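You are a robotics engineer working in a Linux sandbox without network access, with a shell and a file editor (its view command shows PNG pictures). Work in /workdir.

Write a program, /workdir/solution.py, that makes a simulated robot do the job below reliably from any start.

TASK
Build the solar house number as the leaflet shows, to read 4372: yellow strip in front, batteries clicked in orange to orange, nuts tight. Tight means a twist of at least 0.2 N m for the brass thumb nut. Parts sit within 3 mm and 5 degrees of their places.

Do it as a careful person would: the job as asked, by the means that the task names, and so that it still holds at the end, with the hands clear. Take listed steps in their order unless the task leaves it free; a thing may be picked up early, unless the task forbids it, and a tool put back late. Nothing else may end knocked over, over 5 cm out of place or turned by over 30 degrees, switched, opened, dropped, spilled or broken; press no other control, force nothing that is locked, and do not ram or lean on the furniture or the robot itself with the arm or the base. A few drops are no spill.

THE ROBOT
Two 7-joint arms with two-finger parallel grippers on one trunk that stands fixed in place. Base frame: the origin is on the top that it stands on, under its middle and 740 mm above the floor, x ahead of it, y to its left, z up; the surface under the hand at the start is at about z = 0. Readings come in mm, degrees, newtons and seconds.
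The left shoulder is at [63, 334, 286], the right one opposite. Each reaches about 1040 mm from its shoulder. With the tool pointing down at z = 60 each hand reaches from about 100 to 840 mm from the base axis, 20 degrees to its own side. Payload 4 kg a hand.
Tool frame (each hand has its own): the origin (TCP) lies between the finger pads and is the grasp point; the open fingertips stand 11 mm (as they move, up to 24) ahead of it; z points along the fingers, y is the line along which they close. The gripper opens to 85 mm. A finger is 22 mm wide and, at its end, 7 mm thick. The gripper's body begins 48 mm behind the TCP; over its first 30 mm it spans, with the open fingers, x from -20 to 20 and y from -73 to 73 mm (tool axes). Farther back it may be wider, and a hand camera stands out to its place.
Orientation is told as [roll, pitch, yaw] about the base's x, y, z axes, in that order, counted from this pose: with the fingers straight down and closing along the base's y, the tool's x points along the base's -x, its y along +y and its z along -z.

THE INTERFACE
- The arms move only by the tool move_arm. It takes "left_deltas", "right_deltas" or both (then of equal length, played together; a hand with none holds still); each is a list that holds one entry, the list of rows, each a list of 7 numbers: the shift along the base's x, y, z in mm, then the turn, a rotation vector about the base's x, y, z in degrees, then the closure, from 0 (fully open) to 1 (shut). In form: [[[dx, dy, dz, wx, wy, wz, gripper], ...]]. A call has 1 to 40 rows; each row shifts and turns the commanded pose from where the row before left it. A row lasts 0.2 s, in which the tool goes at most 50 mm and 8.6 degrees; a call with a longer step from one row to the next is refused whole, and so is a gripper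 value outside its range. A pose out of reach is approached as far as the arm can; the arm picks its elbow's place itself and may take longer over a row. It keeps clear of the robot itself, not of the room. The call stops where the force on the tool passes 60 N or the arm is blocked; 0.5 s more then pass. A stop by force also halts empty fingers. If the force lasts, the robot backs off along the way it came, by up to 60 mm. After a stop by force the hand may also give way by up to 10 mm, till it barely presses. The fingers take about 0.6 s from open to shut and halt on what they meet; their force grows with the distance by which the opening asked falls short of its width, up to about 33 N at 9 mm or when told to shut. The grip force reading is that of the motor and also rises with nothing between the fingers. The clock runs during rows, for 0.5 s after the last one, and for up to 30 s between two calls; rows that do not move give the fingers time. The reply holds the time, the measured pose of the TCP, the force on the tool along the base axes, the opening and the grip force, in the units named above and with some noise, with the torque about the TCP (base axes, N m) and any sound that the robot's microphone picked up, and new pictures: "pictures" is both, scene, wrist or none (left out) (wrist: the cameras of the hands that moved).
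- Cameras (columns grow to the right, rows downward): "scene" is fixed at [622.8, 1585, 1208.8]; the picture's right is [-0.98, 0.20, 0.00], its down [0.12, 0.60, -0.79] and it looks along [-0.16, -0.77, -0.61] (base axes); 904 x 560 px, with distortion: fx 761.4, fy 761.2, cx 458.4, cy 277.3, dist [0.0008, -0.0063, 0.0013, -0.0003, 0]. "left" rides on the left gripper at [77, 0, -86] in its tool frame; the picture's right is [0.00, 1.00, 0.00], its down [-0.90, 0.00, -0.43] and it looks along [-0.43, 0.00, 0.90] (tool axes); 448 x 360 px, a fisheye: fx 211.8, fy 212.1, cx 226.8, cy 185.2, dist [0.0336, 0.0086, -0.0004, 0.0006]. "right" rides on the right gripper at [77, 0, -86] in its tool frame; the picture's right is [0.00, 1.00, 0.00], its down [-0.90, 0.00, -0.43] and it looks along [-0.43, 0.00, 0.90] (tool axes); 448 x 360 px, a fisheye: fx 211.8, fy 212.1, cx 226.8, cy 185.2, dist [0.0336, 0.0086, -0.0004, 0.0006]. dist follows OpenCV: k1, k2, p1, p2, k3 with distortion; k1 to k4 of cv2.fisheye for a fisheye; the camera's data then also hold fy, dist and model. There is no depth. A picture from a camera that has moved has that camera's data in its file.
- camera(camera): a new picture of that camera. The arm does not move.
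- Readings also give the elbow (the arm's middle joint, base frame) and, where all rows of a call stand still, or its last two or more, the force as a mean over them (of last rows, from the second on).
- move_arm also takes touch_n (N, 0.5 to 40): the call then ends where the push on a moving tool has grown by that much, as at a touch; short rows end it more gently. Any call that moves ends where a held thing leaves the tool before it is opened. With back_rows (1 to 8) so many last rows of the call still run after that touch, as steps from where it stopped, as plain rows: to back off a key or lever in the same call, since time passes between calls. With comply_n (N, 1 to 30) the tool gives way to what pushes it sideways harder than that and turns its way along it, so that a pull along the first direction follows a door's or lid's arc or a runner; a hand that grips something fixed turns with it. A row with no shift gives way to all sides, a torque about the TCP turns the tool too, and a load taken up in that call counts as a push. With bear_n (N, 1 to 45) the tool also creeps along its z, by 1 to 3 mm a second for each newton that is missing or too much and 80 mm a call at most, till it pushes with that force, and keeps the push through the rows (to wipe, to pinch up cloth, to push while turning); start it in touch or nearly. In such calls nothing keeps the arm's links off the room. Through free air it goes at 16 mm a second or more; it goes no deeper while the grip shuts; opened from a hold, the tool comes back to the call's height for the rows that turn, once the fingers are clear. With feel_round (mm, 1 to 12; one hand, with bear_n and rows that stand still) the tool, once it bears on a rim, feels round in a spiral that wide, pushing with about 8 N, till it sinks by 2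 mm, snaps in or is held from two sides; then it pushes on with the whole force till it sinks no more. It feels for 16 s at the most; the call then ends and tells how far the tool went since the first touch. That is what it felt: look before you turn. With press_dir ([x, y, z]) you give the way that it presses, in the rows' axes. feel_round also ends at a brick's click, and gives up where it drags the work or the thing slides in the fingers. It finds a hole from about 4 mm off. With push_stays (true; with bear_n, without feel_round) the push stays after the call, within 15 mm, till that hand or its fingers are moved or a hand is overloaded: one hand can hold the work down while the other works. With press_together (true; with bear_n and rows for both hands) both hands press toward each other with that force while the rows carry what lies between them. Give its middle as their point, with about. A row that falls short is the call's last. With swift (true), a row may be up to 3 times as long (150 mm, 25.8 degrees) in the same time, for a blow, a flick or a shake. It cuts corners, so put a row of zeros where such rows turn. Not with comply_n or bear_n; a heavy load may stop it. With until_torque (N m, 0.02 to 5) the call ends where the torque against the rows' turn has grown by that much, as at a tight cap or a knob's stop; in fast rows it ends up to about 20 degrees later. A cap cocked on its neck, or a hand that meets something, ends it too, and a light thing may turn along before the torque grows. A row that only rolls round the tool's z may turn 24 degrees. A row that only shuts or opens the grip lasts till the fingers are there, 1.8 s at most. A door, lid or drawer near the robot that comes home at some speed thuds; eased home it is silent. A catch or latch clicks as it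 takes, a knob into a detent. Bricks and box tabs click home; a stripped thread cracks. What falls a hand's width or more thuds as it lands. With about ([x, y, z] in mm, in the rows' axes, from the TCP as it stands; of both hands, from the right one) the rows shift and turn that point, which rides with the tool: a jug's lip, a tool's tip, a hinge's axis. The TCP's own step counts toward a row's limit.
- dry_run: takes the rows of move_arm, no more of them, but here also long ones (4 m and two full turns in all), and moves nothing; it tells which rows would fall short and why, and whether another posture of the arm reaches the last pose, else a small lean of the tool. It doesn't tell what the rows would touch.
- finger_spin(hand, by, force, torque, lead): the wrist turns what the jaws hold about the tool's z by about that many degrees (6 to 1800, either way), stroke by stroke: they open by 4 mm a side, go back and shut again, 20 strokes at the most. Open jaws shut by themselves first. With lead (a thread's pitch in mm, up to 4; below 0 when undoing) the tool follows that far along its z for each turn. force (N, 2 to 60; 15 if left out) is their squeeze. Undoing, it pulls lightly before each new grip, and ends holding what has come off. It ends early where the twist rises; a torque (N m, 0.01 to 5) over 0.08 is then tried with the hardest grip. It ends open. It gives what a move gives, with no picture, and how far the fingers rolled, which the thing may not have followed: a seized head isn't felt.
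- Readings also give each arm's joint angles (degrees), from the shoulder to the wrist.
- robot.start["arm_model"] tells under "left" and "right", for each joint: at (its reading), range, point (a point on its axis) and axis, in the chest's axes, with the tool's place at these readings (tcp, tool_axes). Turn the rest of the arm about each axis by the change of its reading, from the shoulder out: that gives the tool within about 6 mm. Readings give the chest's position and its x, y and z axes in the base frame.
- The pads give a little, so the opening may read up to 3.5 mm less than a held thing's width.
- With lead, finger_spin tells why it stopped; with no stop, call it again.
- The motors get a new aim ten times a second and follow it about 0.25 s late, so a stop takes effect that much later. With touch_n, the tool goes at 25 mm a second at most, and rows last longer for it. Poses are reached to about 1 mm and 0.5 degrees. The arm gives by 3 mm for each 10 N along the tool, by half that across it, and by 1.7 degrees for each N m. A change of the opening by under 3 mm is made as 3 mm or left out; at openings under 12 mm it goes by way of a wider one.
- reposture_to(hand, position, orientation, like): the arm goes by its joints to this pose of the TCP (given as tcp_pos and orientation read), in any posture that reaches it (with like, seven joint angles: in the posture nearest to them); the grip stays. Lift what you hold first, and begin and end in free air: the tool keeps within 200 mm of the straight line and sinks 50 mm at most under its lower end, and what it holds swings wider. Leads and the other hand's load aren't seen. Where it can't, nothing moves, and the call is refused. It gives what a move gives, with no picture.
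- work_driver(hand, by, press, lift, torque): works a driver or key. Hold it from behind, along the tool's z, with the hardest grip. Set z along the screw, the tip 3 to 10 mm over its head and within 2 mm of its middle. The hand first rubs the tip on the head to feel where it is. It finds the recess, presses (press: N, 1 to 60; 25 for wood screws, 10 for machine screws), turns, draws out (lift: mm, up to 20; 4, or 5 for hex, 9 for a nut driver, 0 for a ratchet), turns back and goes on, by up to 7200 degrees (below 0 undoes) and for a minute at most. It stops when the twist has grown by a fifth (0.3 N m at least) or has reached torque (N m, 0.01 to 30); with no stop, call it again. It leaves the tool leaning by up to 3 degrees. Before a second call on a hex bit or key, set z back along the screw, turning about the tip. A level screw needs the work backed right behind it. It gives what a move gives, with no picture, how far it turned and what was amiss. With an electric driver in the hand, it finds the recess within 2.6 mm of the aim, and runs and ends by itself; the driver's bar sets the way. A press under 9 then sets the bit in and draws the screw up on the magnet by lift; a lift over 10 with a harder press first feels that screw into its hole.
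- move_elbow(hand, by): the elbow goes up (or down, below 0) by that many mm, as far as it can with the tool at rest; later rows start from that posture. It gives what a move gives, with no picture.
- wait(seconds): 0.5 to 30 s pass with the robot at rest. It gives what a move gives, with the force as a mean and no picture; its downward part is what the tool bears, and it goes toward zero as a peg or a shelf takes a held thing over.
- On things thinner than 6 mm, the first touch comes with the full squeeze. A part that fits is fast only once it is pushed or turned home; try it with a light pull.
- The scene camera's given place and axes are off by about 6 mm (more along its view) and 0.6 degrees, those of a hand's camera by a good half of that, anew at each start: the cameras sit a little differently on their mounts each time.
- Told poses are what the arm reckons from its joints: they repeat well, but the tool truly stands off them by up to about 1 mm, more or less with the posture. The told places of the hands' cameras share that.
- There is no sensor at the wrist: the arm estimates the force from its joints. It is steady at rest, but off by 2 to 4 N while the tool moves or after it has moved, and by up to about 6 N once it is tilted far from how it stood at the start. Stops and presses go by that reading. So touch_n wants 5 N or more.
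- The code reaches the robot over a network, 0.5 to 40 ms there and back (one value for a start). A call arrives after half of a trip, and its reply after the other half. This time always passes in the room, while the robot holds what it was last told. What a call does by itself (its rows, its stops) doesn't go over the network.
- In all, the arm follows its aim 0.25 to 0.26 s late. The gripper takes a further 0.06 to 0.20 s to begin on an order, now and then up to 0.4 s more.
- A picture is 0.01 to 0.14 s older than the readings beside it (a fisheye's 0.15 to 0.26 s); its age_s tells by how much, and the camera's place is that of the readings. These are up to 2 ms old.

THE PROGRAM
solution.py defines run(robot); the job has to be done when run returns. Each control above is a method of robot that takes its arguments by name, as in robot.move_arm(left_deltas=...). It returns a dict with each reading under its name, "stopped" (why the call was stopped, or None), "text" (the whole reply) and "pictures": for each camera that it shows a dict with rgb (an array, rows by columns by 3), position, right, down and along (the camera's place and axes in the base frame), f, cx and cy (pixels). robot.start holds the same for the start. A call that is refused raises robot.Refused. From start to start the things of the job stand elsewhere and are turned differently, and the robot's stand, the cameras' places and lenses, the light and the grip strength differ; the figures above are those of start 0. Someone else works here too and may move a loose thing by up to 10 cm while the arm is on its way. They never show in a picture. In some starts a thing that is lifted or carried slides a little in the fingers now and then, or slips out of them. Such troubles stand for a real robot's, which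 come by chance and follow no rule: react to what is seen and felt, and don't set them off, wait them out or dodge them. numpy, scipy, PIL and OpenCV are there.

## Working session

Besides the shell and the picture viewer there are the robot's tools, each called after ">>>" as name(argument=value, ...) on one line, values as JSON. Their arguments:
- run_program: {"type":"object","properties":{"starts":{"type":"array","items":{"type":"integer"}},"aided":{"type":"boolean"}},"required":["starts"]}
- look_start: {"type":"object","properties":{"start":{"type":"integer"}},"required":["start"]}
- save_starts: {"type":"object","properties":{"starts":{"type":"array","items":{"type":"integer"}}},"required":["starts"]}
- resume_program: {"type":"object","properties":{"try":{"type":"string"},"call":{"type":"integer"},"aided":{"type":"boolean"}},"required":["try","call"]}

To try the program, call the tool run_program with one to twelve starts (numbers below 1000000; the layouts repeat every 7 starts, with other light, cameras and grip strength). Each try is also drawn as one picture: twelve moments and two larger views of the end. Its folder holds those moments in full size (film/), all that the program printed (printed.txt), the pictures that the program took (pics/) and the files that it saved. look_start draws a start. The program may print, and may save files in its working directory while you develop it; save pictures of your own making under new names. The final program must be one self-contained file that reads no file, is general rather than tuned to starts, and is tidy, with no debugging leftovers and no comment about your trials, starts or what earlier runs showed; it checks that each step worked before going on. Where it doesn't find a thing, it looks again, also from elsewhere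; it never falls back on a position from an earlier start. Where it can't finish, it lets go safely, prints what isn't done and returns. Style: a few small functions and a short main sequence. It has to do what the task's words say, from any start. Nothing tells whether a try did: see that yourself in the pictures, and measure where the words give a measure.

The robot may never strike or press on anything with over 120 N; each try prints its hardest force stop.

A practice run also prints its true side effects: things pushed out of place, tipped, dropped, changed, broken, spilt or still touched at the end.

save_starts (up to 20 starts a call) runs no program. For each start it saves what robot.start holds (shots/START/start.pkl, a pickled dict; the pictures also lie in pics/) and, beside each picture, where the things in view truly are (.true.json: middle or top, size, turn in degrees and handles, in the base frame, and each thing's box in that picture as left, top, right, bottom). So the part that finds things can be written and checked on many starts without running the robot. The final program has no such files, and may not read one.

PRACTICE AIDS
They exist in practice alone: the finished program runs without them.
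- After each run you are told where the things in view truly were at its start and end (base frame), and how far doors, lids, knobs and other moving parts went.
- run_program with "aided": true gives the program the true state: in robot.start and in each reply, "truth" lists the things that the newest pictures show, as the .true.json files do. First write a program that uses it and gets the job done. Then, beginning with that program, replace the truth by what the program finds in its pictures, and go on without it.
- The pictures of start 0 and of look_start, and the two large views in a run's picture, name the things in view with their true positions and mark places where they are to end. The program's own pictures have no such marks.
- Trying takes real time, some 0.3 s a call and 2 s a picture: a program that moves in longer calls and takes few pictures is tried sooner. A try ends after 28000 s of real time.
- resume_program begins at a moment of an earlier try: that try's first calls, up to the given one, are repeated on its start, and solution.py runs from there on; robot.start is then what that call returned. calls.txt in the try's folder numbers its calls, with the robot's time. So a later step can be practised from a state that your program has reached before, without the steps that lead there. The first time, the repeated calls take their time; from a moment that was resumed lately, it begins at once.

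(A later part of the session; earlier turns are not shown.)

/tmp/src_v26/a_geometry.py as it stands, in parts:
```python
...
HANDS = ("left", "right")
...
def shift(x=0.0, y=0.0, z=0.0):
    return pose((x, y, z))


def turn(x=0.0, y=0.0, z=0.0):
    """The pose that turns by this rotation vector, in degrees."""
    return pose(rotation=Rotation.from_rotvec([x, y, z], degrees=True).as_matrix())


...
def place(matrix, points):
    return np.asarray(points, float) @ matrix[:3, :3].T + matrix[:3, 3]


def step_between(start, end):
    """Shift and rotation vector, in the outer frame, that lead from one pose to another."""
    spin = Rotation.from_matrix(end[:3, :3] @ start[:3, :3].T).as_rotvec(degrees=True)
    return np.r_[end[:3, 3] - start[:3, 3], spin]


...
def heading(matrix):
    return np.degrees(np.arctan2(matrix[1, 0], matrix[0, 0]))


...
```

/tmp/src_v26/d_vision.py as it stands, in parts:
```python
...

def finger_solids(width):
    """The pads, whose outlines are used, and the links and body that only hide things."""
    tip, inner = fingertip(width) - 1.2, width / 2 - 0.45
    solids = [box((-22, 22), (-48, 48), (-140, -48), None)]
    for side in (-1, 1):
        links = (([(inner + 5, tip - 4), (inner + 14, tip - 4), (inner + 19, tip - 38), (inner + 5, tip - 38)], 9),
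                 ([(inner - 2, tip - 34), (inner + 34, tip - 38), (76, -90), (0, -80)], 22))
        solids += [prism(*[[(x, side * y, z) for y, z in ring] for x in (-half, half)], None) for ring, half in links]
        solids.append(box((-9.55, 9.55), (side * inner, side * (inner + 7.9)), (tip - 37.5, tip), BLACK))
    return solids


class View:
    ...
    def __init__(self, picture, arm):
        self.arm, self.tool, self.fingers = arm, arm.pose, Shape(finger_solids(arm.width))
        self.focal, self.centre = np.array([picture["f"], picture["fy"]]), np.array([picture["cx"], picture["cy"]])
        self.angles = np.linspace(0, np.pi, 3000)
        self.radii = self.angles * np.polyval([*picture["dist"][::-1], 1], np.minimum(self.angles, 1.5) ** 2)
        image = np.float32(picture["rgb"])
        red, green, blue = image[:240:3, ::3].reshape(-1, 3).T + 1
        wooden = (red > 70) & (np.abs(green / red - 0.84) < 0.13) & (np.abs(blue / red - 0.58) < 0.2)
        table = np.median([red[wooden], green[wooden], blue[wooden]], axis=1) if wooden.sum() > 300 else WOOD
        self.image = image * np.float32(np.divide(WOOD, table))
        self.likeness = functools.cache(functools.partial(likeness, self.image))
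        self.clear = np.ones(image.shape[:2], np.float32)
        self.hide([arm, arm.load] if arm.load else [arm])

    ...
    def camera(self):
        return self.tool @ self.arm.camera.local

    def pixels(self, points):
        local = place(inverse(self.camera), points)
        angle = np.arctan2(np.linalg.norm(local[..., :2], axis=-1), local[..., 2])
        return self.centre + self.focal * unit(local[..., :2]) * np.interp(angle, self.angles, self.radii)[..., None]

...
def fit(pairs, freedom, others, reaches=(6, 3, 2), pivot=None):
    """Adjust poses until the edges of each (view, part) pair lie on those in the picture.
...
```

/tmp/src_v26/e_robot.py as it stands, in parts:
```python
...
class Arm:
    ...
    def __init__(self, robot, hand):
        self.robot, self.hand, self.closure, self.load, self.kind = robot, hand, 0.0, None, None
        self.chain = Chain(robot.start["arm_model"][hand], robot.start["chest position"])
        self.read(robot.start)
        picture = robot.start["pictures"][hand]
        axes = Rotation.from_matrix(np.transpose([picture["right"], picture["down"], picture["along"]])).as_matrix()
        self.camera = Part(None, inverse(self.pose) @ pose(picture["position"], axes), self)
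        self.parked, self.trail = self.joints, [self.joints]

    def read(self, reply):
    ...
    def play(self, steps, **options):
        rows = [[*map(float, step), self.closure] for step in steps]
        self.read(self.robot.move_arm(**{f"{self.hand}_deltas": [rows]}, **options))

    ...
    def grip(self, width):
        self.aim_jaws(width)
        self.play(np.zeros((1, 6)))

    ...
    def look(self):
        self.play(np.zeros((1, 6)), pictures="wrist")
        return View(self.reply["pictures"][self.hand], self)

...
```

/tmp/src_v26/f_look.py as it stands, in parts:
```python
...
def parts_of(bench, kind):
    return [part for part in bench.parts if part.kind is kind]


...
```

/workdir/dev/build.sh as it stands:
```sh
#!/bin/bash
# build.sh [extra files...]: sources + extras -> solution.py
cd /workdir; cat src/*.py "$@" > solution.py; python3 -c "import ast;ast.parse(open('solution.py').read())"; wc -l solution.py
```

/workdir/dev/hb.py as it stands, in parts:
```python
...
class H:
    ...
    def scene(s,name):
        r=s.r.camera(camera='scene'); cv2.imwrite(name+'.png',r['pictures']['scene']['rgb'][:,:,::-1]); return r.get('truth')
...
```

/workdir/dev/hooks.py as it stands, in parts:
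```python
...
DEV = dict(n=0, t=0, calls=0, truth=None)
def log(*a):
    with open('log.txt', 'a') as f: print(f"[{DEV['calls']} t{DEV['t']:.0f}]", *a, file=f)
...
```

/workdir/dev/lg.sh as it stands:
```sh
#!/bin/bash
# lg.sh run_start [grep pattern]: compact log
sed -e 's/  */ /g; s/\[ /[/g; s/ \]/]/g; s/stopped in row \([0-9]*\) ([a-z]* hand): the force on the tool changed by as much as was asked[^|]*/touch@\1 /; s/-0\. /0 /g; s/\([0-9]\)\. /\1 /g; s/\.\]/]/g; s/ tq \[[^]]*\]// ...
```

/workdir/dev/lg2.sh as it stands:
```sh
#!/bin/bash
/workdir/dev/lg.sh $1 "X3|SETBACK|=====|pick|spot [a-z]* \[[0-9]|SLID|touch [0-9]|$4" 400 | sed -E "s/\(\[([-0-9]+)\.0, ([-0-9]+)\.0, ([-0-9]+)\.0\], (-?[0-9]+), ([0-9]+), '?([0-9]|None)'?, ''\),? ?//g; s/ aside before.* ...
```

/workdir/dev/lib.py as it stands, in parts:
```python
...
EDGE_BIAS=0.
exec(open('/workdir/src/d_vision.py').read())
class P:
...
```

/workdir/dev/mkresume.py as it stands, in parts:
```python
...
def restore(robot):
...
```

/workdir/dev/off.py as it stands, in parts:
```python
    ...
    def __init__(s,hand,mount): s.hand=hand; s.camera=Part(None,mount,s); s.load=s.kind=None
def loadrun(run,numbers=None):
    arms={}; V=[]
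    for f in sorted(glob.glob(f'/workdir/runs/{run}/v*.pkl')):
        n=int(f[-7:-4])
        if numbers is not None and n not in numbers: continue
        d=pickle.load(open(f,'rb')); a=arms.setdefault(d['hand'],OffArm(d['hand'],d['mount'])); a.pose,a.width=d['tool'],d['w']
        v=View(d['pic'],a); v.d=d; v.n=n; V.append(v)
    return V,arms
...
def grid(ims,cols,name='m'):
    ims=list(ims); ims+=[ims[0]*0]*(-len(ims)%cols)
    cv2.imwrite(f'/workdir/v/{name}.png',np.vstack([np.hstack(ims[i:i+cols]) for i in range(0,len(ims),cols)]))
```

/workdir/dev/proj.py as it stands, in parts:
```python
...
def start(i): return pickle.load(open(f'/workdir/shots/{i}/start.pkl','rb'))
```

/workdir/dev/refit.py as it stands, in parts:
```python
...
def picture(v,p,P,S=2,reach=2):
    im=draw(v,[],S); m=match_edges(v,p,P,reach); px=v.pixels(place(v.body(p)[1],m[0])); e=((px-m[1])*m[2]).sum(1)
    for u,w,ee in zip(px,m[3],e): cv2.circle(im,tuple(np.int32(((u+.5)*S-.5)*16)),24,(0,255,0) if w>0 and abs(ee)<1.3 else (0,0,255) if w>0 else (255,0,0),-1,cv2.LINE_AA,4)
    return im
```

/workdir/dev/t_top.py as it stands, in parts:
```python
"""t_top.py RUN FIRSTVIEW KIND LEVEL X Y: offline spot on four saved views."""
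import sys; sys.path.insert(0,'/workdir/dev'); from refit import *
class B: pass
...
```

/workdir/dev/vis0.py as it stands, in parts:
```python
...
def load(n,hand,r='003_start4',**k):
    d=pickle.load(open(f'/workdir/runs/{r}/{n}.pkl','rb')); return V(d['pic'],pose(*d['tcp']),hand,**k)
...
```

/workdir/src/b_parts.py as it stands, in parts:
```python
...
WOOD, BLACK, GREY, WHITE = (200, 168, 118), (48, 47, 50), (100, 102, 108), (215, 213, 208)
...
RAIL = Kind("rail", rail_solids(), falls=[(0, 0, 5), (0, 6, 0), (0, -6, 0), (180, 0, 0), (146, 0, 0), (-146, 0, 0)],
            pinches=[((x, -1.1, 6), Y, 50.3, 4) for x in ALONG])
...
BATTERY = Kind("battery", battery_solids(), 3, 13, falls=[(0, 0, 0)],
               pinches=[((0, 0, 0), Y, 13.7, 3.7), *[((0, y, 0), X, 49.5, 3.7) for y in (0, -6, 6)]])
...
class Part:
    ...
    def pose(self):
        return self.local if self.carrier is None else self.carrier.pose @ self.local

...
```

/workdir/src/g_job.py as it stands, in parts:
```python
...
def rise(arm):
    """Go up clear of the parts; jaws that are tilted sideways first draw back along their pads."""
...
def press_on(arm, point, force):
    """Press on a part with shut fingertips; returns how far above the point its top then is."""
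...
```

View /workdir/v/m.png

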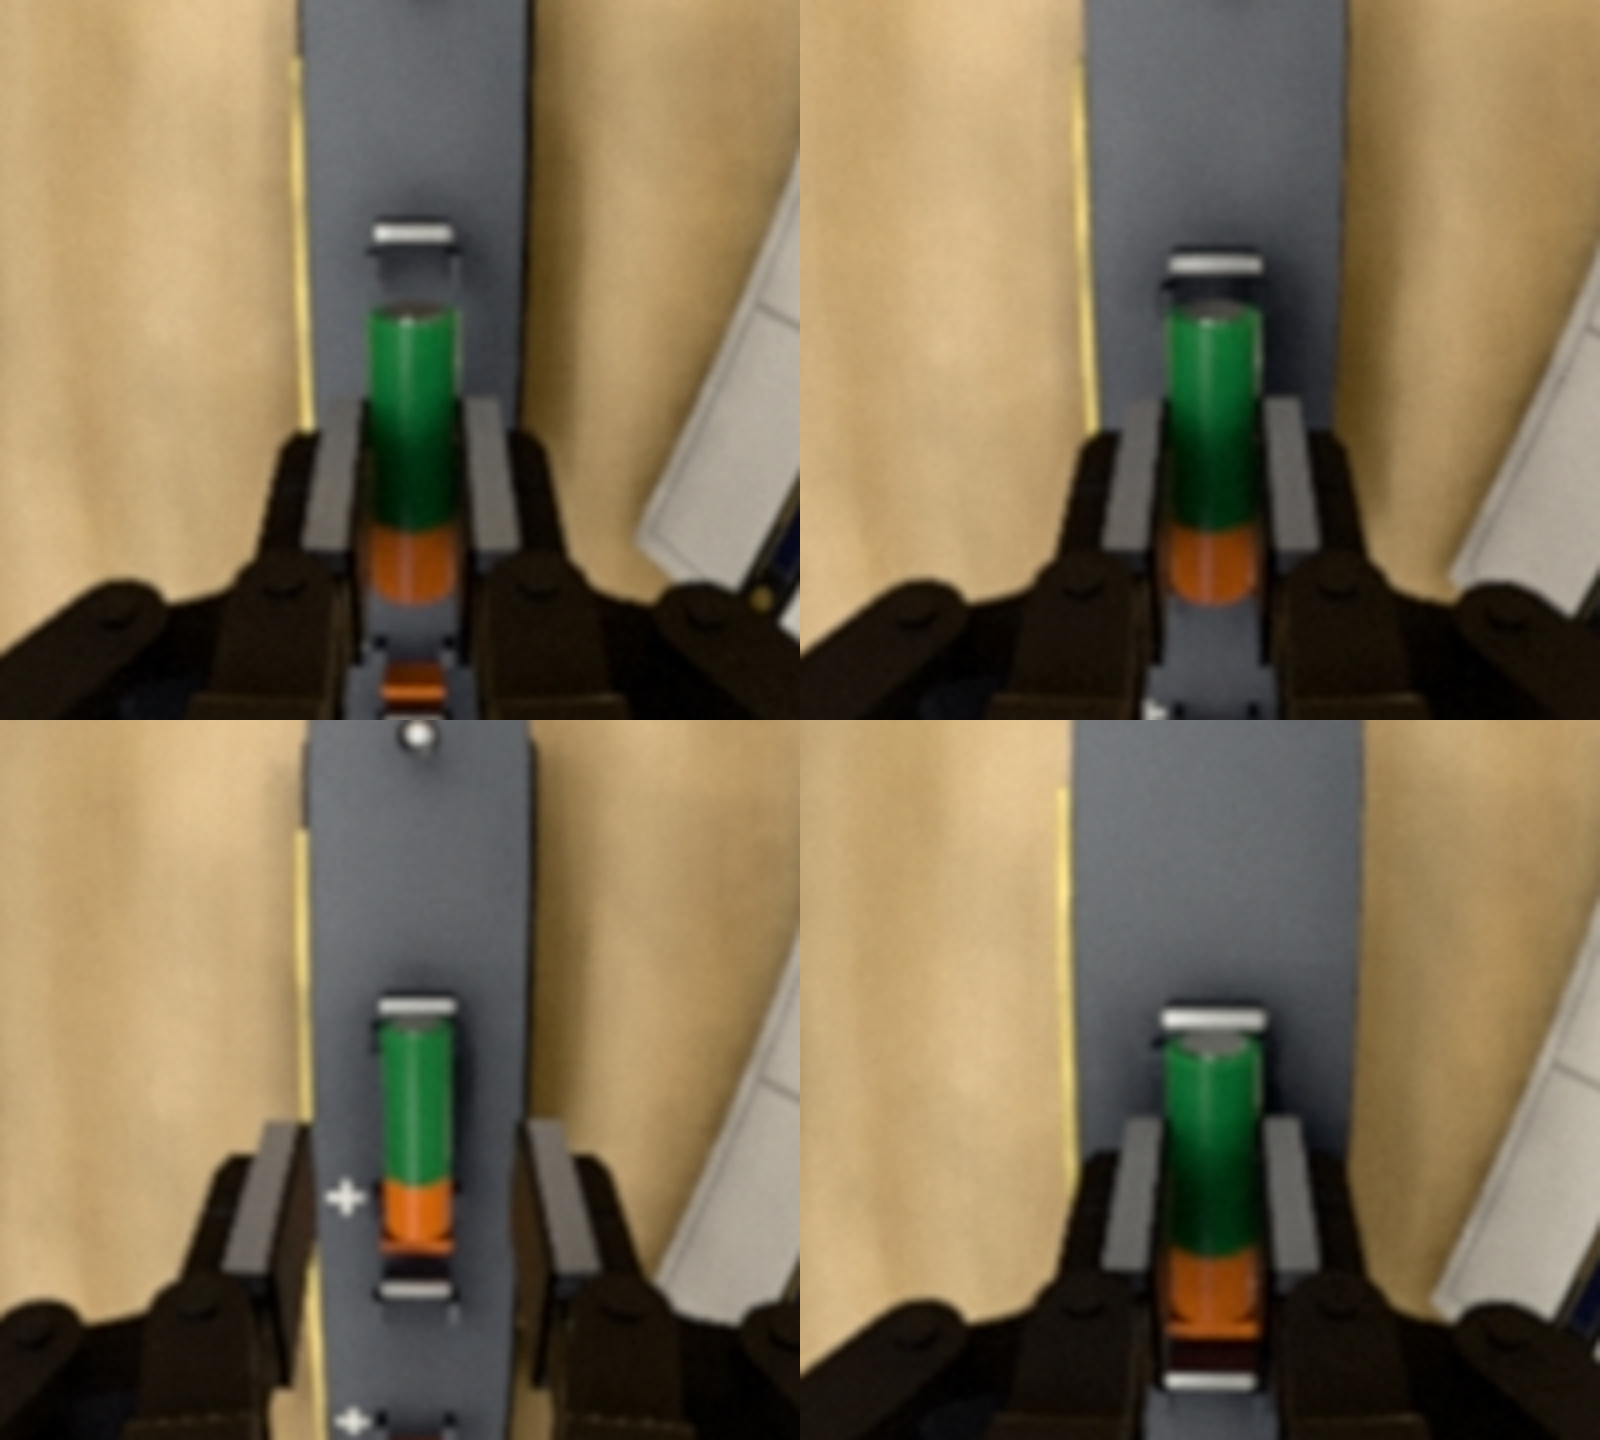

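```bash
cd /workdir; cat > /tmp/a.py <<'E'
import sys,re; sys.path.insert(0,'/workdir/dev'); from refit import *
ims=[]
for run in sorted(glob.glob('/workdir/runs/03[03]_start*'))+sorted(glob.glob('/workdir/runs/024_start*')):
    if not os.path.exists(run+'/log.txt'): continue
    L=open(run+'/log.txt').read().split('\n'); r=os.path.basename(run)
    T={int(f[-7:-4]):pickle.load(open(f,'rb'))['t'] for f in glob.glob(run+'/v*.pkl')}
    for i,l in enumerate(L):
        m=re.search(r't(\d+)\] touch 38 height ([-\d.]+)',l)
        if not m: continue
        t,h=float(m[1]),float(m[2])
        n=min([k for k in T if T[k]>t],default=None)
        if n is None or T[n]>t+8 or (h<2 and not r.startswith('033_start6')): continue
        v,P=scene(r,n)
        rail=[p for p in P if p.kind is RAIL][0]
        B=[p for p in P if p.kind is BATTERY and p.carrier is rail]
        b=min(B,key=lambda p:np.linalg.norm((p.pose-v.tool)[:2,3])); seat=b.local
        best=[]
        for z in (0,4):
          for pitch in (-8,0,8):
            b.local=seat@shift(z=z)@turn(y=pitch)
            s=fit([(v,b)],{b:(1.5,1,3,0,6,2)},P,(4,3,2,1.3))[b]
            best.append((np.nan_to_num(s),step_between(seat,b.local),b.local))
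        best.sort(key=lambda x:-x[0]); b.local=best[0][2]
        snap=any('snap' in x for x in L[max(0,i-8):i+1])
        print(r,n,'h',h,'snap',snap,'share %.2f'%best[0][0],best[0][1],'| 2nd %.2f'%best[1][0],best[1][1])
        if h>2:
            c=v.pixels(b.middle).astype(int); im=np.uint8(np.clip(v.image[:,:,::-1],0,255))
            im=cv2.resize(np.ascontiguousarray(im[c[1]-50:c[1]+50,c[0]-35:c[0]+35]),None,fx=5,fy=5,interpolation=cv2.INTER_CUBIC)
            cv2.putText(im,r[-2:]+' h%.1f'%h,(5,20),0,.7,(255,255,255),2); ims.append(im)
grid(ims,5)
E
OMP_NUM_THREADS=1 python3 /tmp/a.py
```

```text
030_start50 41 h 6.07 snap False share 0.76 [-0.01  0.61 -0.94  0.   -0.06  0.16] | 2nd 0.72 [-0.6   0.59  2.58  0.   -1.01 -0.03]
033_start60 37 h -0.78 snap True share 0.73 [0.75 0.11 0.42 0.   1.34 1.39] | 2nd 0.71 [ 0.23  0.15 -0.57  0.    1.8   1.34]
033_start60 42 h -0.91 snap True share 0.61 [ 0.65 -0.78 -0.47  0.    1.23  0.9 ] | 2nd 0.60 [-0.17 -0.8   0.83 -0.06  6.13  0.83]
033_start60 47 h -0.32 snap True share 0.74 [ 0.23 -1.04 -0.33  0.08  1.24  1.14] | 2nd 0.72 [ 0.17 -1.05 -0.4   0.    1.29  1.17]
033_start61 41 h -1.07 snap True share 0.72 [ 2.81 -0.65  0.12  0.    4.93 -0.68] | 2nd 0.67 [ 2.28 -0.59  1.    0.04  8.2  -0.61]
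033_start61 46 h -1.14 snap True share 0.89 [ 0.04 -1.08  1.09 -0.04 -8.66 -0.58] | 2nd 0.88 [ 0.96 -1.2  -0.72 -0.04 -6.72 -0.51]
033_start61 51 h -1.12 snap True share 0.82 [-0.06  0.34  1.28  0.    1.48  1.93] | 2nd 0.81 [0.1  0.33 1.48 0.13 1.2  1.9 ]
033_start62 37 h 4.64 snap False share 0.83 [ 1.44  0.24  0.79  0.02  7.86 -0.22] | 2nd 0.83 [ 0.69  0.22  3.06  0.01  8.73 -0.21]
033_start62 40 h 0.3 snap True share 0.86 [0.47 0.27 1.44 0.   1.77 0.03] | 2nd 0.83 [ 0.05  0.35  2.27  0.    5.66 -0.23]
033_start62 45 h -0.49 snap True share 0.79 [ 0.34  0.2   0.98  0.09 -9.45  1.24] | 2nd 0.79 [  1.18   0.31  -0.21   0.06 -11.28   0.93]
033_start62 50 h -0.41 snap True share 0.76 [-0.55 -0.42  1.36  0.    2.54  0.91] | 2nd 0.72 [-1.68 -0.36 -0.5   0.    4.33  0.57]
033_start64 51 h -0.41 snap True share 0.81 [ 0.58  0.71  1.23  0.07  5.26 -0.99] | 2nd 0.79 [ 0.31  0.68  2.34 -0.05 -0.84 -0.77]
033_start64 56 h -0.56 snap True share 0.71 [-0.76 -0.05  1.75  0.    2.27 -1.7 ] | 2nd 0.71 [ 0.09 -0.13  0.3   0.    1.5  -1.65]
033_start64 61 h -0.39 snap True share 0.71 [ 0.79 -0.37  0.01  0.    1.16 -0.27] | 2nd 0.63 [ 0.78 -0.46  0.29  0.01 -5.28  0.2 ]
033_start66 33 h 4.18 snap False share 0.65 [-0.21 -0.13  5.76  0.    3.68 -0.81] | 2nd 0.65 [ 0.22 -0.18  4.66  0.    2.51 -0.73]
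033_start67 37 h -0.8 snap True share 0.81 [ 1.16 -0.42  0.66 -0.12  0.94  1.7 ] | 2nd 0.74 [ 0.49 -0.39 -0.59 -0.12  1.74  1.69]
033_start67 42 h -0.67 snap True share 0.73 [-0.06 -0.11 -2.16  0.    0.99  1.13] | 2nd 0.71 [-0.27 -0.31 -1.75 -0.13  3.41  1.82]
033_start67 47 h 0.25 snap True share 0.80 [ 0.07 -0.82 -0.8   0.    1.44  1.55] | 2nd 0.80 [-0.11 -0.83 -0.92 -0.1   1.71  1.49]
033_start69 41 h 0.73 snap True share 0.69 [-0.18  0.39  2.04  0.07  5.66 -1.  ] | 2nd 0.69 [ 0.03  0.39  1.58  0.    3.44 -0.95]
033_start69 46 h -1.09 snap True share 0.71 [-0.03 -0.29  0.05  0.02 -6.02  0.34] | 2nd 0.71 [  0.37  -0.26  -0.47   0.02 -12.27   0.22]
033_start69 51 h -0.69 snap True share 0.82 [ 0.46  0.13  0.15 -0.06  0.44  0.91] | 2nd 0.79 [0.49 0.11 0.19 0.   0.16 1.  ]
024_start33 60 h 7.14 snap False share 0.73 [-0.46 -0.22  6.03  0.06 -7.84  0.83] | 2nd 0.70 [ 0.26 -0.17  4.63  0.08 -5.32  1.08]
024_start36 55 h 7.77 snap False share 0.59 [-0.53 -1.05  5.62  0.    0.51 -0.76] | 2nd 0.56 [ 0.1  -1.02  4.59  0.07  9.25 -0.95]
024_start38 41 h 4.33 snap False share 0.87 [ 0.05 -0.29 -0.93  0.07 -7.91  0.94] | 2nd 0.84 [ 0.01 -0.27 -1.69  0.   -0.7   0.83]
024_start39 41 h 6.72 snap False share 0.85 [ 0.37 -0.14  4.75  0.14 -8.01  1.94] | 2nd 0.82 [ 0.44 -0.17  5.93 -0.14 -5.66  2.05]
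024_start41 37 h 4.95 snap False share 0.77 [ 0.03  0.36 -0.84  0.01 -8.78  0.19] | 2nd 0.73 [ 0.03  0.3   3.19 -0.   -8.84 -0.06]
024_start41 77 h 5.5 snap False share 0.80 [ 0.04  0.49  3.06 -0.   -8.51 -0.06] | 2nd 0.78 [-0.49  0.46 -1.06  0.   -0.52 -0.32]
```

View /workdir/v/m.png

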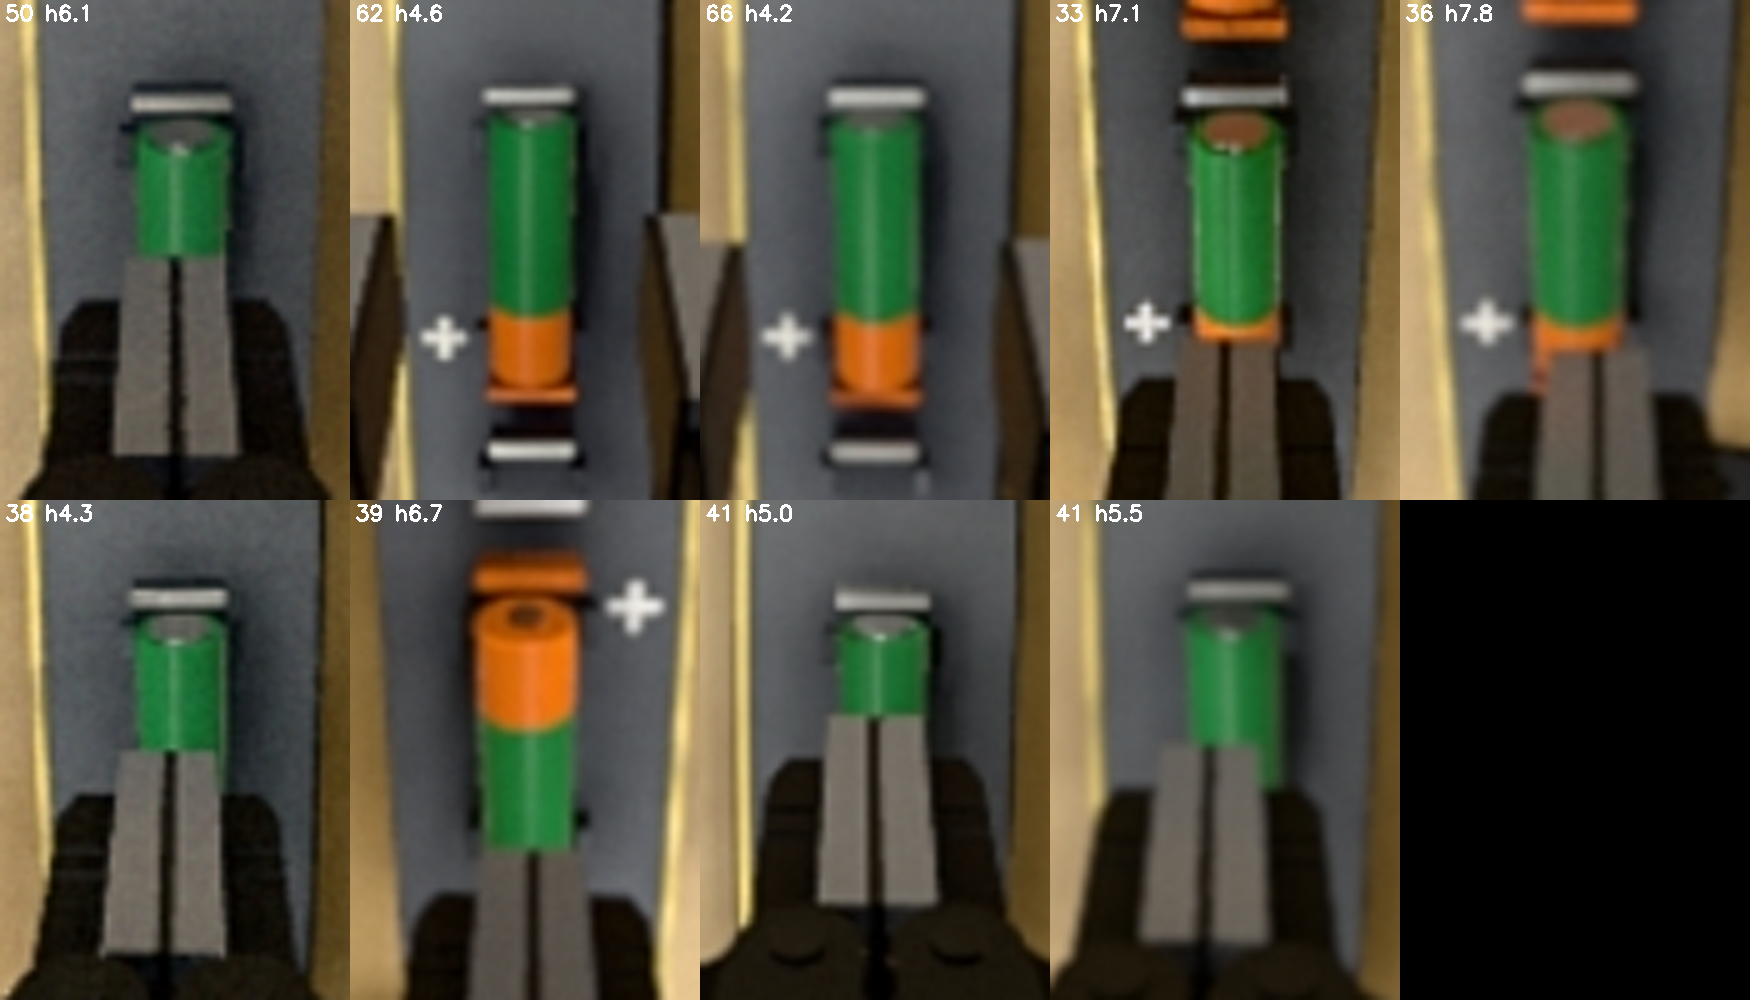

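```bash
cd /workdir; for d in runs/0{24,30,33}_start*; do r=$(basename $d); [ -f $d/log.txt ] || continue; dev/lg.sh $r "=====|touch (9|38)|SETBACK|first touch|snap|pick batt|SLID" 400 | awk '/===== battery 1/{p=1} /===== hood/{p=0} p' | sed -E 's/^\[[0-9]+ t[0-9]+\] //; s/ aside before.*//; s/touch ([0-9]+) height /T\1 /; s/===== battery (.)/\nB\1/; s/pick battery ([lr])[a-z]* lean ([0-9]*).*/\1\2/; s/reply.*snap.*first touch: (.*)/feel+SNAP \1/; s/reply.*first touch: ([^]]*\]).*snap.*/feel+SNAP \1/; s/reply.*first touch: (.*)/feel \1/; s/reply.*snap.*/SNAP/; s/SETBACK the battery/!!/' | tr '\n' ';' | sed -E "s/;;B/\n   B/g; s/^;/$r\n   /"; echo; done | cut -c1-230 | grep -v "^$" | head -130
```

```text
024_start32
   B1;l0;SNAP;T9 0.77;T38 -0.62
   B2;l10;T9 3.97;SNAP;T38 -0.81
   B3;r32;T9 1.72;SNAP;T38 -0.19;
024_start33
   B1;l0;T9 6.30;SNAP;T38 -0.62
   B2;l0;T9 8.80;T9 8.00;T38 7.14;!! did not click in;SLID [-0.3 0.1 -2.8 0 9.1 0] ;T9 4.51;SNAP;T38 -0.88
   B3;l10;SNAP;T9 0.14;T38 -0.61;
024_start35
   B1;r0;SLID [-0.1 0 0 0 -2.7 -0] ;T9 4.23;SNAP;T38 -1.07
   B2;r10;T9 4.83;SNAP;T38 -1.01
   B3;l32;T9 4.19;SNAP;T38 -0.44;
024_start36
   B1;r10;SLID [-2.6 0 2.7 0 -2.8 -0] ;T9 1.42;SNAP;T38 -0.04
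   B2;r0;SNAP;T9 0.30;T38 -0.42
   B3;r0;T9 9.50;T9 8.66;T9 9.31;T9 8.59;T9 8.30;T38 7.77;!! did not click in;SLID [-2 0 -2.9 0 9.1 0] ;T9 1.76;SNAP;T38 -0.44;
024_start37
   B1;l0;T9 11.76;T9 5.54;SNAP;T38 -0.74
   B2;l0;SNAP;T9 -1.57;T38 -0.74
   B3;l10;l10;T9 8.54;T9 7.96;SNAP;T38 -0.59;
024_start38
   B1;r10;SLID [-2.4 0 2.5 0 -3.5 -0] ;T9 5.49;T38 4.33;!! did not click in;SLID [0 -0.1 -3.2 0 8.1 0] ;T9 5.52;SNAP;T38 -0.58
   B2;r0;SNAP;T9 0.27;T38 -1.06
   B3;r0;SNAP;T9 0.12;T38 -0.67;
024_start39
   B1;l0;T9 5.10;T38 6.72;!! did not click in;SLID [1.8 -0.1 -2.6 0 21.3 -0] ;T9 2.16;SNAP;T38 -0.45
   B2;l10;T9 4.49;SNAP;T38 -0.98
   B3;r32;SNAP;T9 0.14;T38 -0.62;
024_start40
   B1;l0;T9 2.78;SNAP;T38 -0.16
   B2;l0;T9 4.69;SNAP;T38 -0.49
   B3;l10;T9 4.75;SNAP;T38 -0.14;
024_start41
   B1;r20;SLID [-3.4 -0.3 3.3 0 -0.4 -0] ;T9 -0.09;T38 4.95;!! fell out of its bay;l10;T9 16.38;SLID [0.5 0.1 -6 0 14.3 -0] ;T9 19.21;SLID [0.3 -0.1 -3.3 0 14.6 -0] ;T9 11.16;T9 12.05;T9 11.74;T9 16.01;T9 11.45;!! does not go in;!
   B2;l10;SETBACK the fingers did not get down round the battery;r20;r10;SETBACK the fingers did not get down round the battery;r10;SNAP;T9 1.29;T38 -0.09
   B3;r32;r0;SNAP;T9 1.44;T38 -0.56;
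024_start43
   B1;r10;T9 9.32;SNAP;T9 1.04;T38 -0.11
   B2;r0;T9 4.20;SNAP;T38 -0.03
   B3;r0;T9 4.75;SNAP;T38 -0.32;
030_start44
   B1;l0;SNAP;T9 -0.26;T38 -0.91
   B2;l0;!! is no longer where it was;l0;T9 2.96;SNAP;T38 -1.02
   B3;l10;l10;T9 4.28;feel+SNAP [0.3, 2.6, -4.8];T38 -0.83;
030_start45
   B1;l0;T9 3.68;feel+SNAP [0.2, -2.1, -4.0];T38 -0.66
   B2;l0;T9 1.69;SNAP;T38 -0.95
   B3;l0;T9 4.37;feel [-1.6, 2.9, -1.0];SNAP;T38 -0.39;
030_start46
   B1;l0;T9 5.02;feel [-0.2, 1.4, -1.3];SNAP;T38 -0.55
   B2;l10;T9 4.73;feel [0.7, -2.8, -1.9];SNAP;T38 -1.04
   B3;r32;!! slipped out of the fingers;SETBACK no free way for the arm;
030_start47
   B1;l0;SLID [-0.2 0 0.6 0 -3.9 -0] ;T9 3.44;feel+SNAP [0.0, 1.2, -2.4];T38 -0.46
   B2;l0;SLID [2 -0.3 0 0 0 0] ;T9 12.63;feel [-0.1, 1.1, -6.7];SNAP;T38 -0.20
   B3;l10;SNAP;T9 1.49;T38 -0.23;
030_start48
   B1;r20;T9 4.38;feel+SNAP [-1.6, -2.8, -4.5];T38 -0.28;!! fell out of its bay;l10;T9 15.15;feel [1.9, 8.0, -0.8];T9 14.41;feel [-8.4, 0.2, -1.9];T9 14.42;feel [0.1, 5.6, -0.4];T9 14.02;feel [12.6, -0.8, -4.3];SLID [1 0 -0.5 0 2.
   B2;l0;T9 4.52;feel+SNAP [0.0, 0.1, -3.3];T38 -0.52
   B3;SETBACK the arm was held up;
030_start49
   B1;r0;T9 3.99;feel [0.1, 0.2, -1.3];SNAP;T38 -0.95
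   B2;r10;T9 5.75;feel [-2.0, 2.0, -4.2];SNAP;T38 -0.86
   B3;l32;SNAP;T9 -0.18;T38 0.06;
030_start50
   B1;r10;T9 10.62;feel [-0.1, -2.4, -7.1];T38 6.07;!! did not click in;SLID [-1.5 0 0 0 0 -0] ;T9 4.21;feel [-1.4, 1.0, -1.9];SNAP;T38 -0.25
   B2;r0;T9 1.83;SNAP;T38 -0.51
   B3;r0;SNAP;T9 -0.50;T38 -0.74;
030_start51
   B1;l0;SNAP;T9 -0.67;T38 -0.72
   B2;l0;SNAP;T9 -0.65;T38 -0.99
   B3;l10;l10;T9 4.03;feel+SNAP [0.2, -0.1, -4.3];T38 -0.90;
030_start52
   B1;r10;T9 7.32;feel [-1.0, -3.9, -4.2];SNAP;T38 -0.10
   B2;r0;SNAP;T9 -0.44;T38 -0.79
   B3;r0;T9 2.07;SNAP;T38 -0.57;
030_start53
   B1;l0;SNAP;T9 0.30;T38 -0.44
   B2;l10;T9 4.14;feel+SNAP [-0.1, -0.7, -3.4];T38 -0.10
   B3;r32;T9 4.33;feel+SNAP [0.0, -0.1, -4.3];T38 -0.01;
030_start54
   B1;l0;SNAP;T9 -0.16;T38 -1.20
   B2;l0;SNAP;T9 0.39;T38 -1.36
   B3;l10;SNAP;T9 0.52;T38 -1.05;
030_start55
   B1;r20;T9 4.34;feel [-0.6, -3.0, -0.4];SNAP;T38 0.20;!! fell out of its bay;l10;T9 13.38;feel [-9.8, -4.4, -2.8];SLID [0.5 -0.1 -2.5 0 -1.5 0] ;T9 14.04;feel [8.2, 3.2, -1.7];T9 13.71;feel [-8.8, -5.8, -1.5];T9 13.49;feel [5.9,
   B2;
033_start56
   B1;r0;T9 5.85;feel [-2.1, -3.3, -3.3];SNAP;T38 -0.78
   B2;r10;T9 10.19;feel [-0.7, -0.6, -6.0];SNAP;T38 -1.18
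   B3;l32;T9 4.64;feel [-2.9, -1.0, -1.2];SNAP;T38 0.22;
033_start57
   B1;r10;SNAP;T9 1.65;T38 0.03
   B2;r0;SNAP;T9 0.73;T38 -0.31
   B3;r0;T9 4.00;feel+SNAP [0.0, -0.4, -3.7];T38 -0.35;
033_start58
   B1;l0;T9 4.85;feel+SNAP [1.7, 1.5, -4.3];T38 -0.20
   B2;l0;T9 4.23;feel [-2.5, -2.0, 0.0];SNAP;T38 -0.44
   B3;l10;l10;T9 2.59;SNAP;T38 0.03;
033_start59
   B1;r10;T9 4.31;feel+SNAP [-0.7, -0.3, -4.5];T38 -0.50
   B2;r0;T9 10.60;feel [-0.2, -3.7, -6.7];SNAP;T38 -0.64
   B3;r0;SLID [1.6 0.1 0 0 -0.1 0] ;!! slipped out of the fingers;l0;T9 5.88;feel+SNAP [0.4, 2.5, -2.9];T38 -0.28;
033_start60
   B1;l0;T9 4.16;feel+SNAP [0.0, -0.1, -4.0];T38 -0.78
   B2;l10;T9 4.03;feel+SNAP [-0.1, 0.1, -3.8];T38 -0.91
   B3;r32;T9 4.26;feel+SNAP [-0.4, 1.0, -3.8];T38 -0.32;
033_start61
   B1;l0;T9 5.77;feel [-1.7, -3.3, -3.0];SNAP;T38 -1.07
   B2;l0;T9 3.09;feel [-3.6, 0.5, -0.3];SNAP;T38 -1.14
   B3;l10;T9 4.24;feel+SNAP [1.0, 0.8, -3.4];T38 -1.12;
033_start62
   B1;r20;SLID [-1.5 -0.1 1.8 0 -1.2 0] ;T9 2.24;T38 4.64;!! did not click in;SLID [-1.5 0 0 0 0 -0] ;T9 3.43;feel [-0.8, -3.2, -0.4];SNAP;T38 0.30
   B2;l10;T9 4.29;feel+SNAP [0.9, -0.9, -2.4];T38 -0.49
   B3;l0;T9 4.83;feel+SNAP [-0.1, 1.0, -4.4];T38 -0.41;
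033_start64
   B1;r10;SLID [-0.9 -0.1 1.2 0 -2 -0] ;T9 8.15;feel [-2.3, -4.6, -4.9];SNAP;T38 -0.41
   B2;r0;T9 2.18;SNAP;T38 -0.56
   B3;r0;T9 10.48;feel [-0.5, -1.4, -5.9];SNAP;T38 -0.39;
033_start66
   B1;r10;SLID [-1.3 0 1.5 0 -4.1 -0] ;T9 7.24;feel [-0.2, -1.7, -5.5];T38 4.18;!! did not click in;SETBACK the arm was held up;
033_start67
   B1;l0;SNAP;T9 -0.45;T38 -0.80
   B2;l10;SLID [0.4 0 -0.5 0 -1.9 -0] ;T9 4.23;feel+SNAP [-0.3, 1.6, -3.4];T38 -0.67
   B3;r32;T9 4.19;feel+SNAP [-0.2, -0.2, -4.0];T38 0.25;
033_start69
   B1;r20;T9 4.37;feel [-1.0, -3.1, -0.5];SNAP;T38 0.73
   B2;l10;SNAP;T9 0.72;T38 -1.09
   B3;l0;T9 4.04;feel+SNAP [0.0, -0.2, -3.9];T38 -0.69;
```

```bash
cd /workdir; cat dev/mkresume.py; cat dev/x6.py | head -40; dev/lg.sh 033_start62 "." 200 | awk '/===== battery 1/{p=1} p' | grep -v route | head -16; dev/lg.sh 030_start50 "." 200 | awk '/===== battery 1/{p=1} p' | grep -v route | head -18
```

```text
"""mkresume.py RUN_startS VIEW FIRST_STEP [extra.py]: solution.py that goes on from that view of an earlier try; prints the call number."""
import sys,pickle,glob,base64,subprocess
run,n,first=sys.argv[1],int(sys.argv[2]),sys.argv[3]
V={int(f[-7:-4]):pickle.load(open(f,'rb')) for f in sorted(glob.glob(f'/workdir/runs/{run}/v*.pkl'))}
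d=V[n]; mounts={v['hand']:v['mount'].tolist() for k,v in sorted(V.items(),key=lambda kv:-abs(kv[0]-n)) if k>8}
state=[(k,l.tolist(),c) for k,l,c,_ in d['state']]
call=[l.split()[0] for l in open(f'/workdir/runs/{run}/calls.txt') if l[0].isdigit() and abs(float(l.split()[1])-d['t'])<.06]
open('/tmp/resume.py','w').write(f'''
def restore(robot):
    b=Bench(robot); K={{k.name:k for k in (FRAME,RAIL,HOOD,TILE,BATTERY,NUT,LEAFLET,STAND,WALL)}}; S={state!r}; M={mounts!r}
    b.parts=P=[Part(K[k],np.array(l)) for k,l,c in S]; A=dict(zip(HANDS,b.arms)); b.active=A[{d['hand']!r}]; b.floor=ABOVE_PARTS
    for p,(k,l,c) in zip(P,S):
        if isinstance(c,str): p.carrier=A[c]; A[c].load=p; A[c].closure=1.0
        elif c is not None: p.carrier=P[c]
    b.frame=parts_of(b,FRAME)[0]; b.bare=[Part(p.kind,p.pose) for p in P if p.carrier is None and p.kind in (RAIL,HOOD)] or [Part(RAIL,b.frame.pose@shift(0,-140))]
    for a in b.arms:
        if a.hand in M: a.camera.local=np.array(M[a.hand])
        if not a.load: a.closure=float(np.clip(1-a.width/85,0,1))
        choose_parking(a,parts_of(b,WALL)[0])
    return b
def run(robot):
    pics=robot.start.get('pictures') or {{}}
    for h in HANDS:
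        if h not in pics: pics[h]=robot.camera(camera=h)['pictures'][h]
    robot.start['pictures']=pics
    for k,v in {dict((k,pickle.load(open('/workdir/shots/0/start.pkl','rb'))[k]) for k in ('arm_model','chest position'))!r}.items(): robot.start.setdefault(k,v)
    b=restore(robot); names=[s.name for s in STEPS]; i=names.index({first!r})
    try:
        for s in STEPS[i:i+globals().get('NSTEPS',99)]:
            held=b.active.load
            if held and held.kind is s.kind:
                def fetch_none(*a): pass
            carry_out(b,s)
    except Missing as e: print('MISSING',s.name,e)
    recover(b,True)
''')
subprocess.run(['/workdir/dev/build.sh','dev/hooks.py','/tmp/resume.py',*sys.argv[4:]]); print('call',call,'t',d['t'])

# ---- rig: drop parts over their seats
_line_up = line_up
DROPS = {'tile 3': (0, 0), 'rail': (0, 0), 'battery 1': (0, 0), 'battery 2': (3, 0), 'hood': (3, 0), 'nut 1': (0, 0)}
def line_up(bench, step, entry):
    arm = bench.active
    for target in _line_up(bench, step, entry):
        if step.name in DROPS:
            off = bench.frame.pose[:3, :3] @ np.r_[DROPS.pop(step.name), 3]
            arm.reach(shift(*off) @ arm.pose); load, arm.load = arm.load, None; log('X3 drop', step.name)
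            arm.grip(arm.width + 8); arm.reach(shift(z=50) @ arm.pose); arm.load = load; arm.grip(0)
        yield target
[144 t272] ===== battery 1
[144 t272] pick battery right lean 20 [69 27 0 96 -18 68 129]
[148 t282] fit v33 battery 0.96 d[-0.9 -0.3 0 0 0 -0.2] 
[150 t284] fit v34 battery 0.79 d[0.3 0.9 0 0 0 0.9] 
[157 t297] fit v35 battery 0.68 d[-0.6 0.2 0 0 0 -0] 
[157 t297] fit v35 frame 0.89 d[-0.1 1.4 0 0 0 0.1] ; rail 0.96 d[0.3 -0.2 -0.1 0 0 0.1] 
[162 t301] fit v36 battery 0.54 d[0 0 0 0 0 -0] 
[162 t301] SLID [-1.5 -0.1 1.8 0 -1.2 0] 
[162 t301] fit v36 frame 0.80 d[-0.2 -0.2 0 0 0 -0] ; rail 0.97 d[0.1 -0.3 0 0 0 0.1] 
[166 t307] reply right [344.4 365.6 151.3] f [-0.6, 0.1, 0.1] w 13.7 | touch@12 | 
[167 t309] reply right [344.6 365.8 151.3] f [-0.4, 0.2, -0.2] w 13.7 | touch@5 | 
[167 t309] touch 9 height 2.24 aside before [-0.31 -0.59] after [0.69 -1.09] f [-0.4 0.2 -0.2]
[172 t316] reply right [345.6 370.9 161.7] f [-0.2, -0.3, 0.8] w 0.0 | touch@16 | 
[173 t319] reply right [344.8 371 161.8] f [0.6, 0.0, 1.2] w 0.0 | touch@12 | 
[173 t319] touch 38 height 4.64 aside before [0.26 -0.48] after [0.56 -0.48] f [0.6 0 1.2]
[180 t326] SETBACK the battery did not click in
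[150 t292] ===== battery 1
[150 t292] pick battery right lean 10 [76 31 0 87 -11 60 77]
[154 t301] fit v37 battery 0.96 d[-0.3 -0.2 0 0 0 0.4] 
[156 t303] fit v38 battery 0.71 d[1 0 0 0 0 1.9] 
[163 t316] fit v39 battery 0.85 d[0.4 -0.1 0 0 0 -0] 
[163 t316] fit v39 frame 0.88 d[0.8 1 0 0 0 0.2] ; rail 0.95 d[0.4 -0.4 0.3 0 0 0] 
[166 t318] fit v40 battery 0.59 d[0 -0.1 0 0 0 -0] 
[166 t318] fit v40 frame 0.50 d[-0.3 0.1 0 0 0 -0.1] ; rail 0.94 d[-0.3 0.2 0 0 0 -0.1] 
[170 t323] reply right [410.9 292.2 157] f [0.3, -0.6, 1.6] w 13.7 | touch@9 | 
[171 t325] reply right [410.7 291.9 156.9] f [-0.9, -0.7, 1.2] w 13.7 | touch@6 | 
[171 t325] touch 9 height 10.62 aside before [0.48 0.7] after [0.48 0.6] f [-0.9 -0.7 1.2]
[172 t335] reply right [410.5 289.8 150] f [-0.5, -1.5, 1.2] w 13.7 | stopped in row 3 (right hand): it sank and bears again, or is held from two sides; the commanded pose is now t | the right tool we
[177 t342] reply right [414.9 297.1 163.2] f [-0.5, -0.8, 2.9] w 0.0 | touch@14 | 
[178 t345] reply right [415.3 297.1 163.1] f [0.0, -0.7, 2.7] w 0.0 | touch@12 | 
[178 t345] touch 38 height 6.07 aside before [-0.27 0.26] after [0.03 0.46] f [0 -0.7 2.7]
[185 t353] SETBACK the battery did not click in
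[186 t354] fit v42 battery 0.72 d[-1.5 0 0 0 0 -0] 
[186 t354] SLID [-1.5 0 0 0 0 -0] 
```

```bash
cd /workdir; cat > /tmp/e.py <<'E'
import sys; sys.path.insert(0,'/workdir/dev'); from ed import *
sub('/workdir/src/d_vision.py',[('''def finger_solids(width):''','''def table_colour(rgb, expected=None):
    """The table's colour in a picture: that of the pixels near the expected hue, else that of the yellower half."""
    pixels = np.float32(rgb[:240:3, ::3]).reshape(-1, 3) + 1
    pixels = pixels[pixels[:, 0] > 0.4 * np.percentile(pixels[:, 0], 80)]
    hues = pixels / pixels[:, :1]
    if expected is None:
        return np.median(pixels[hues[:, 2] <= np.median(hues[:, 2])], axis=0)
    wooden = (np.abs(hues * expected[0] / expected - 1) < [1, 0.15, 0.3]).all(1)
    return np.median(pixels[wooden], axis=0) if wooden.sum() > 300 else expected


def finger_solids(width):'''),
('''        image = np.float32(picture["rgb"])
        red, green, blue = image[:240:3, ::3].reshape(-1, 3).T + 1
        wooden = (red > 70) & (np.abs(green / red - 0.84) < 0.13) & (np.abs(blue / red - 0.58) < 0.2)
        table = np.median([red[wooden], green[wooden], blue[wooden]], axis=1) if wooden.sum() > 300 else WOOD
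        self.image = image * np.float32(np.divide(WOOD, table))
''','''        self.image = np.float32(picture["rgb"] * np.divide(WOOD, table_colour(picture["rgb"], arm.table)))
'''),('np.ones(image.shape[:2], np.float32)','np.ones(self.image.shape[:2], np.float32)')])
sub('/workdir/src/e_robot.py',[('''        self.parked, self.trail = self.joints, [self.joints]
''','''        self.table, self.parked, self.trail = table_colour(picture["rgb"]), self.joints, [self.joints]
''')])
sub('/workdir/dev/off.py',[('''a.pose,a.width=d['tool'],d['w']
''','''a.pose,a.width=d['tool'],d['w']; a.table=first_table(run,d['hand'])
'''),('def loadrun(','''@functools.cache
def first_table(run,hand):
    for f in sorted(glob.glob(f'/workdir/runs/{run}/v*.pkl')):
        d=pickle.load(open(f,'rb'))
        if d['hand']==hand: return table_colour(d['pic']['rgb'])
def loadrun(''')])
sub('/workdir/dev/refit.py',[("a.pose,a.width=d['tool'],d['w']","a.pose,a.width=d['tool'],d['w']; a.table=first_table(run,d['hand'])")])
E
python3 /tmp/e.py
cat > dev/x7.py <<'E'

# ---- rig: what frees a battery that did not click in
def btruth(tag):
    log('X7', tag, [(t['name'], t['centre'], t['yaw'], t['tilt']) for t in DEV['truth'] or [] if t['name'].endswith('rail') or ('battery' in t['name'] and t['centre'][2] > 100) or 'rail' in t['name']])
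def run(robot):
    pics = {}
    for h in HANDS[::-1]:
        r = robot.camera(camera=h); pics[h] = r['pictures'][h]
        if h == 'right': DEV['truth'] = r.get('truth'); btruth('start')
    robot.start['pictures'] = pics
    for k, v in START_EXTRA.items(): robot.start.setdefault(k, v)
    b = restore(robot); arm = b.active; arm.closure = 1.0
    bat = [p for p in parts_of(b, BATTERY) if p.carrier is not None][-1]
    log('X7 model', bat.pose[:3, 3], heading(bat.pose), arm.pose[:3, 3])
    along = bat.pose[:3, 0]
    for d in (-4, 8, -4):
        p0 = arm.pose[:3, 3]
        arm.play([np.zeros(6)] * 2 + [np.r_[along * np.sign(d) * 0.5, 0, 0, 0]] * int(abs(d) * 2), bear_n=10, press_dir=[0, 0, -1], pictures='wrist')
        log('X7 stroke', d, 'went', (arm.pose[:3, 3] - p0) @ bat.pose[:3, :3], 'f', arm.force @ bat.pose[:3, :3]); btruth('stroke')
    h = press_on(arm, place(bat.pose, (0, 0, 6.9)), 38); arm.grip(32); rise(arm); arm.look(); btruth('end')
E
python3 - <<'E'
import pickle
d=pickle.load(open('/workdir/shots/0/start.pkl','rb'))
open('/workdir/dev/extra0.py','w').write('\nSTART_EXTRA = %r\n'%{k:d[k] for k in ('arm_model','chest position')})
E
python3 dev/mkresume.py 033_start66 33 "battery 1" dev/extra0.py dev/x7.py
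```

```text
1759 solution.py
call ['159'] t 296.8
```

>>> resume_program(try="033_start66", call=155, aided=true)

```text
start 66: the program ran to its end; ended at 313 s after 14 calls; force stops 0; side effects: none; picture: runs/034_start66/film.png
truly, at the start (base frame, mm): house number frame middle [301.0, 294.0, 65.0], turned -89.0 degrees; number four tile middle [314.0, 611.0, 53.0], turned -105.0 degrees; number three tile middle [198.0, 604.0, 53.0], turned -105.0 degrees; number seven tile middle [335.0, 688.0, 53.0], turned -105.0 degrees; number two tile middle [239.0, 754.0, 53.0], turned -105.0 degrees; lamp rail middle [176.0, 300.0, 11.0], turned -97.0 degrees; solar panel hood middle [349.0, -108.0, 12.0], turned -108.0 degrees; solar light battery middle [112.0, 78.0, 13.0], turned 33.0 degrees; solar light battery middle [135.0, 43.0, 13.0], turned -147.0 degrees; solar light battery middle [158.0, 7.0, 13.0], turned 33.0 degrees; brass thumb nut middle [140.0, -104.0, 8.0], turned -104.0 degrees; brass thumb nut middle [225.0, -186.0, 8.0], turned -69.0 degrees; number five tile middle [218.0, 679.0, 53.0], turned -105.0 degrees; grooved tile rack middle [272.0, 664.0, 11.0], turned -105.0 degrees; cell rest middle [135.0, 43.0, 4.0], turned -57.0 degrees
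truly, at the end (base frame, mm): house number frame middle [301.0, 294.0, 65.0], turned -89.0 degrees; number four tile middle [299.0, 397.0, 59.0], turned -89.0 degrees; number three tile middle [300.0, 328.0, 59.0], turned -89.0 degrees; number seven tile middle [301.0, 259.0, 59.0], turned -88.0 degrees; number two tile middle [303.0, 192.0, 59.0], turned -88.0 degrees; lamp rail middle [300.0, 295.0, 117.0], turned -89.0 degrees; solar panel hood middle [349.0, -108.0, 12.0], turned -108.0 degrees; solar light battery middle [300.0, 361.0, 124.0], turned -88.0 degrees; solar light battery middle [135.0, 42.0, 13.0], turned -147.0 degrees; solar light battery middle [158.0, 7.0, 13.0], turned 33.0 degrees; brass thumb nut middle [140.0, -104.0, 8.0], turned -104.0 degrees; brass thumb nut middle [225.0, -186.0, 8.0], turned -69.0 degrees; leaflet middle [545.0, 413.0, 133.0], turned -107.0 degrees; number five tile middle [218.0, 679.0, 53.0], turned -105.0 degrees; grooved tile rack middle [272.0, 664.0, 11.0], turned -105.0 degrees; cell rest middle [135.0, 42.0, 4.0], turned -57.0 degrees
```

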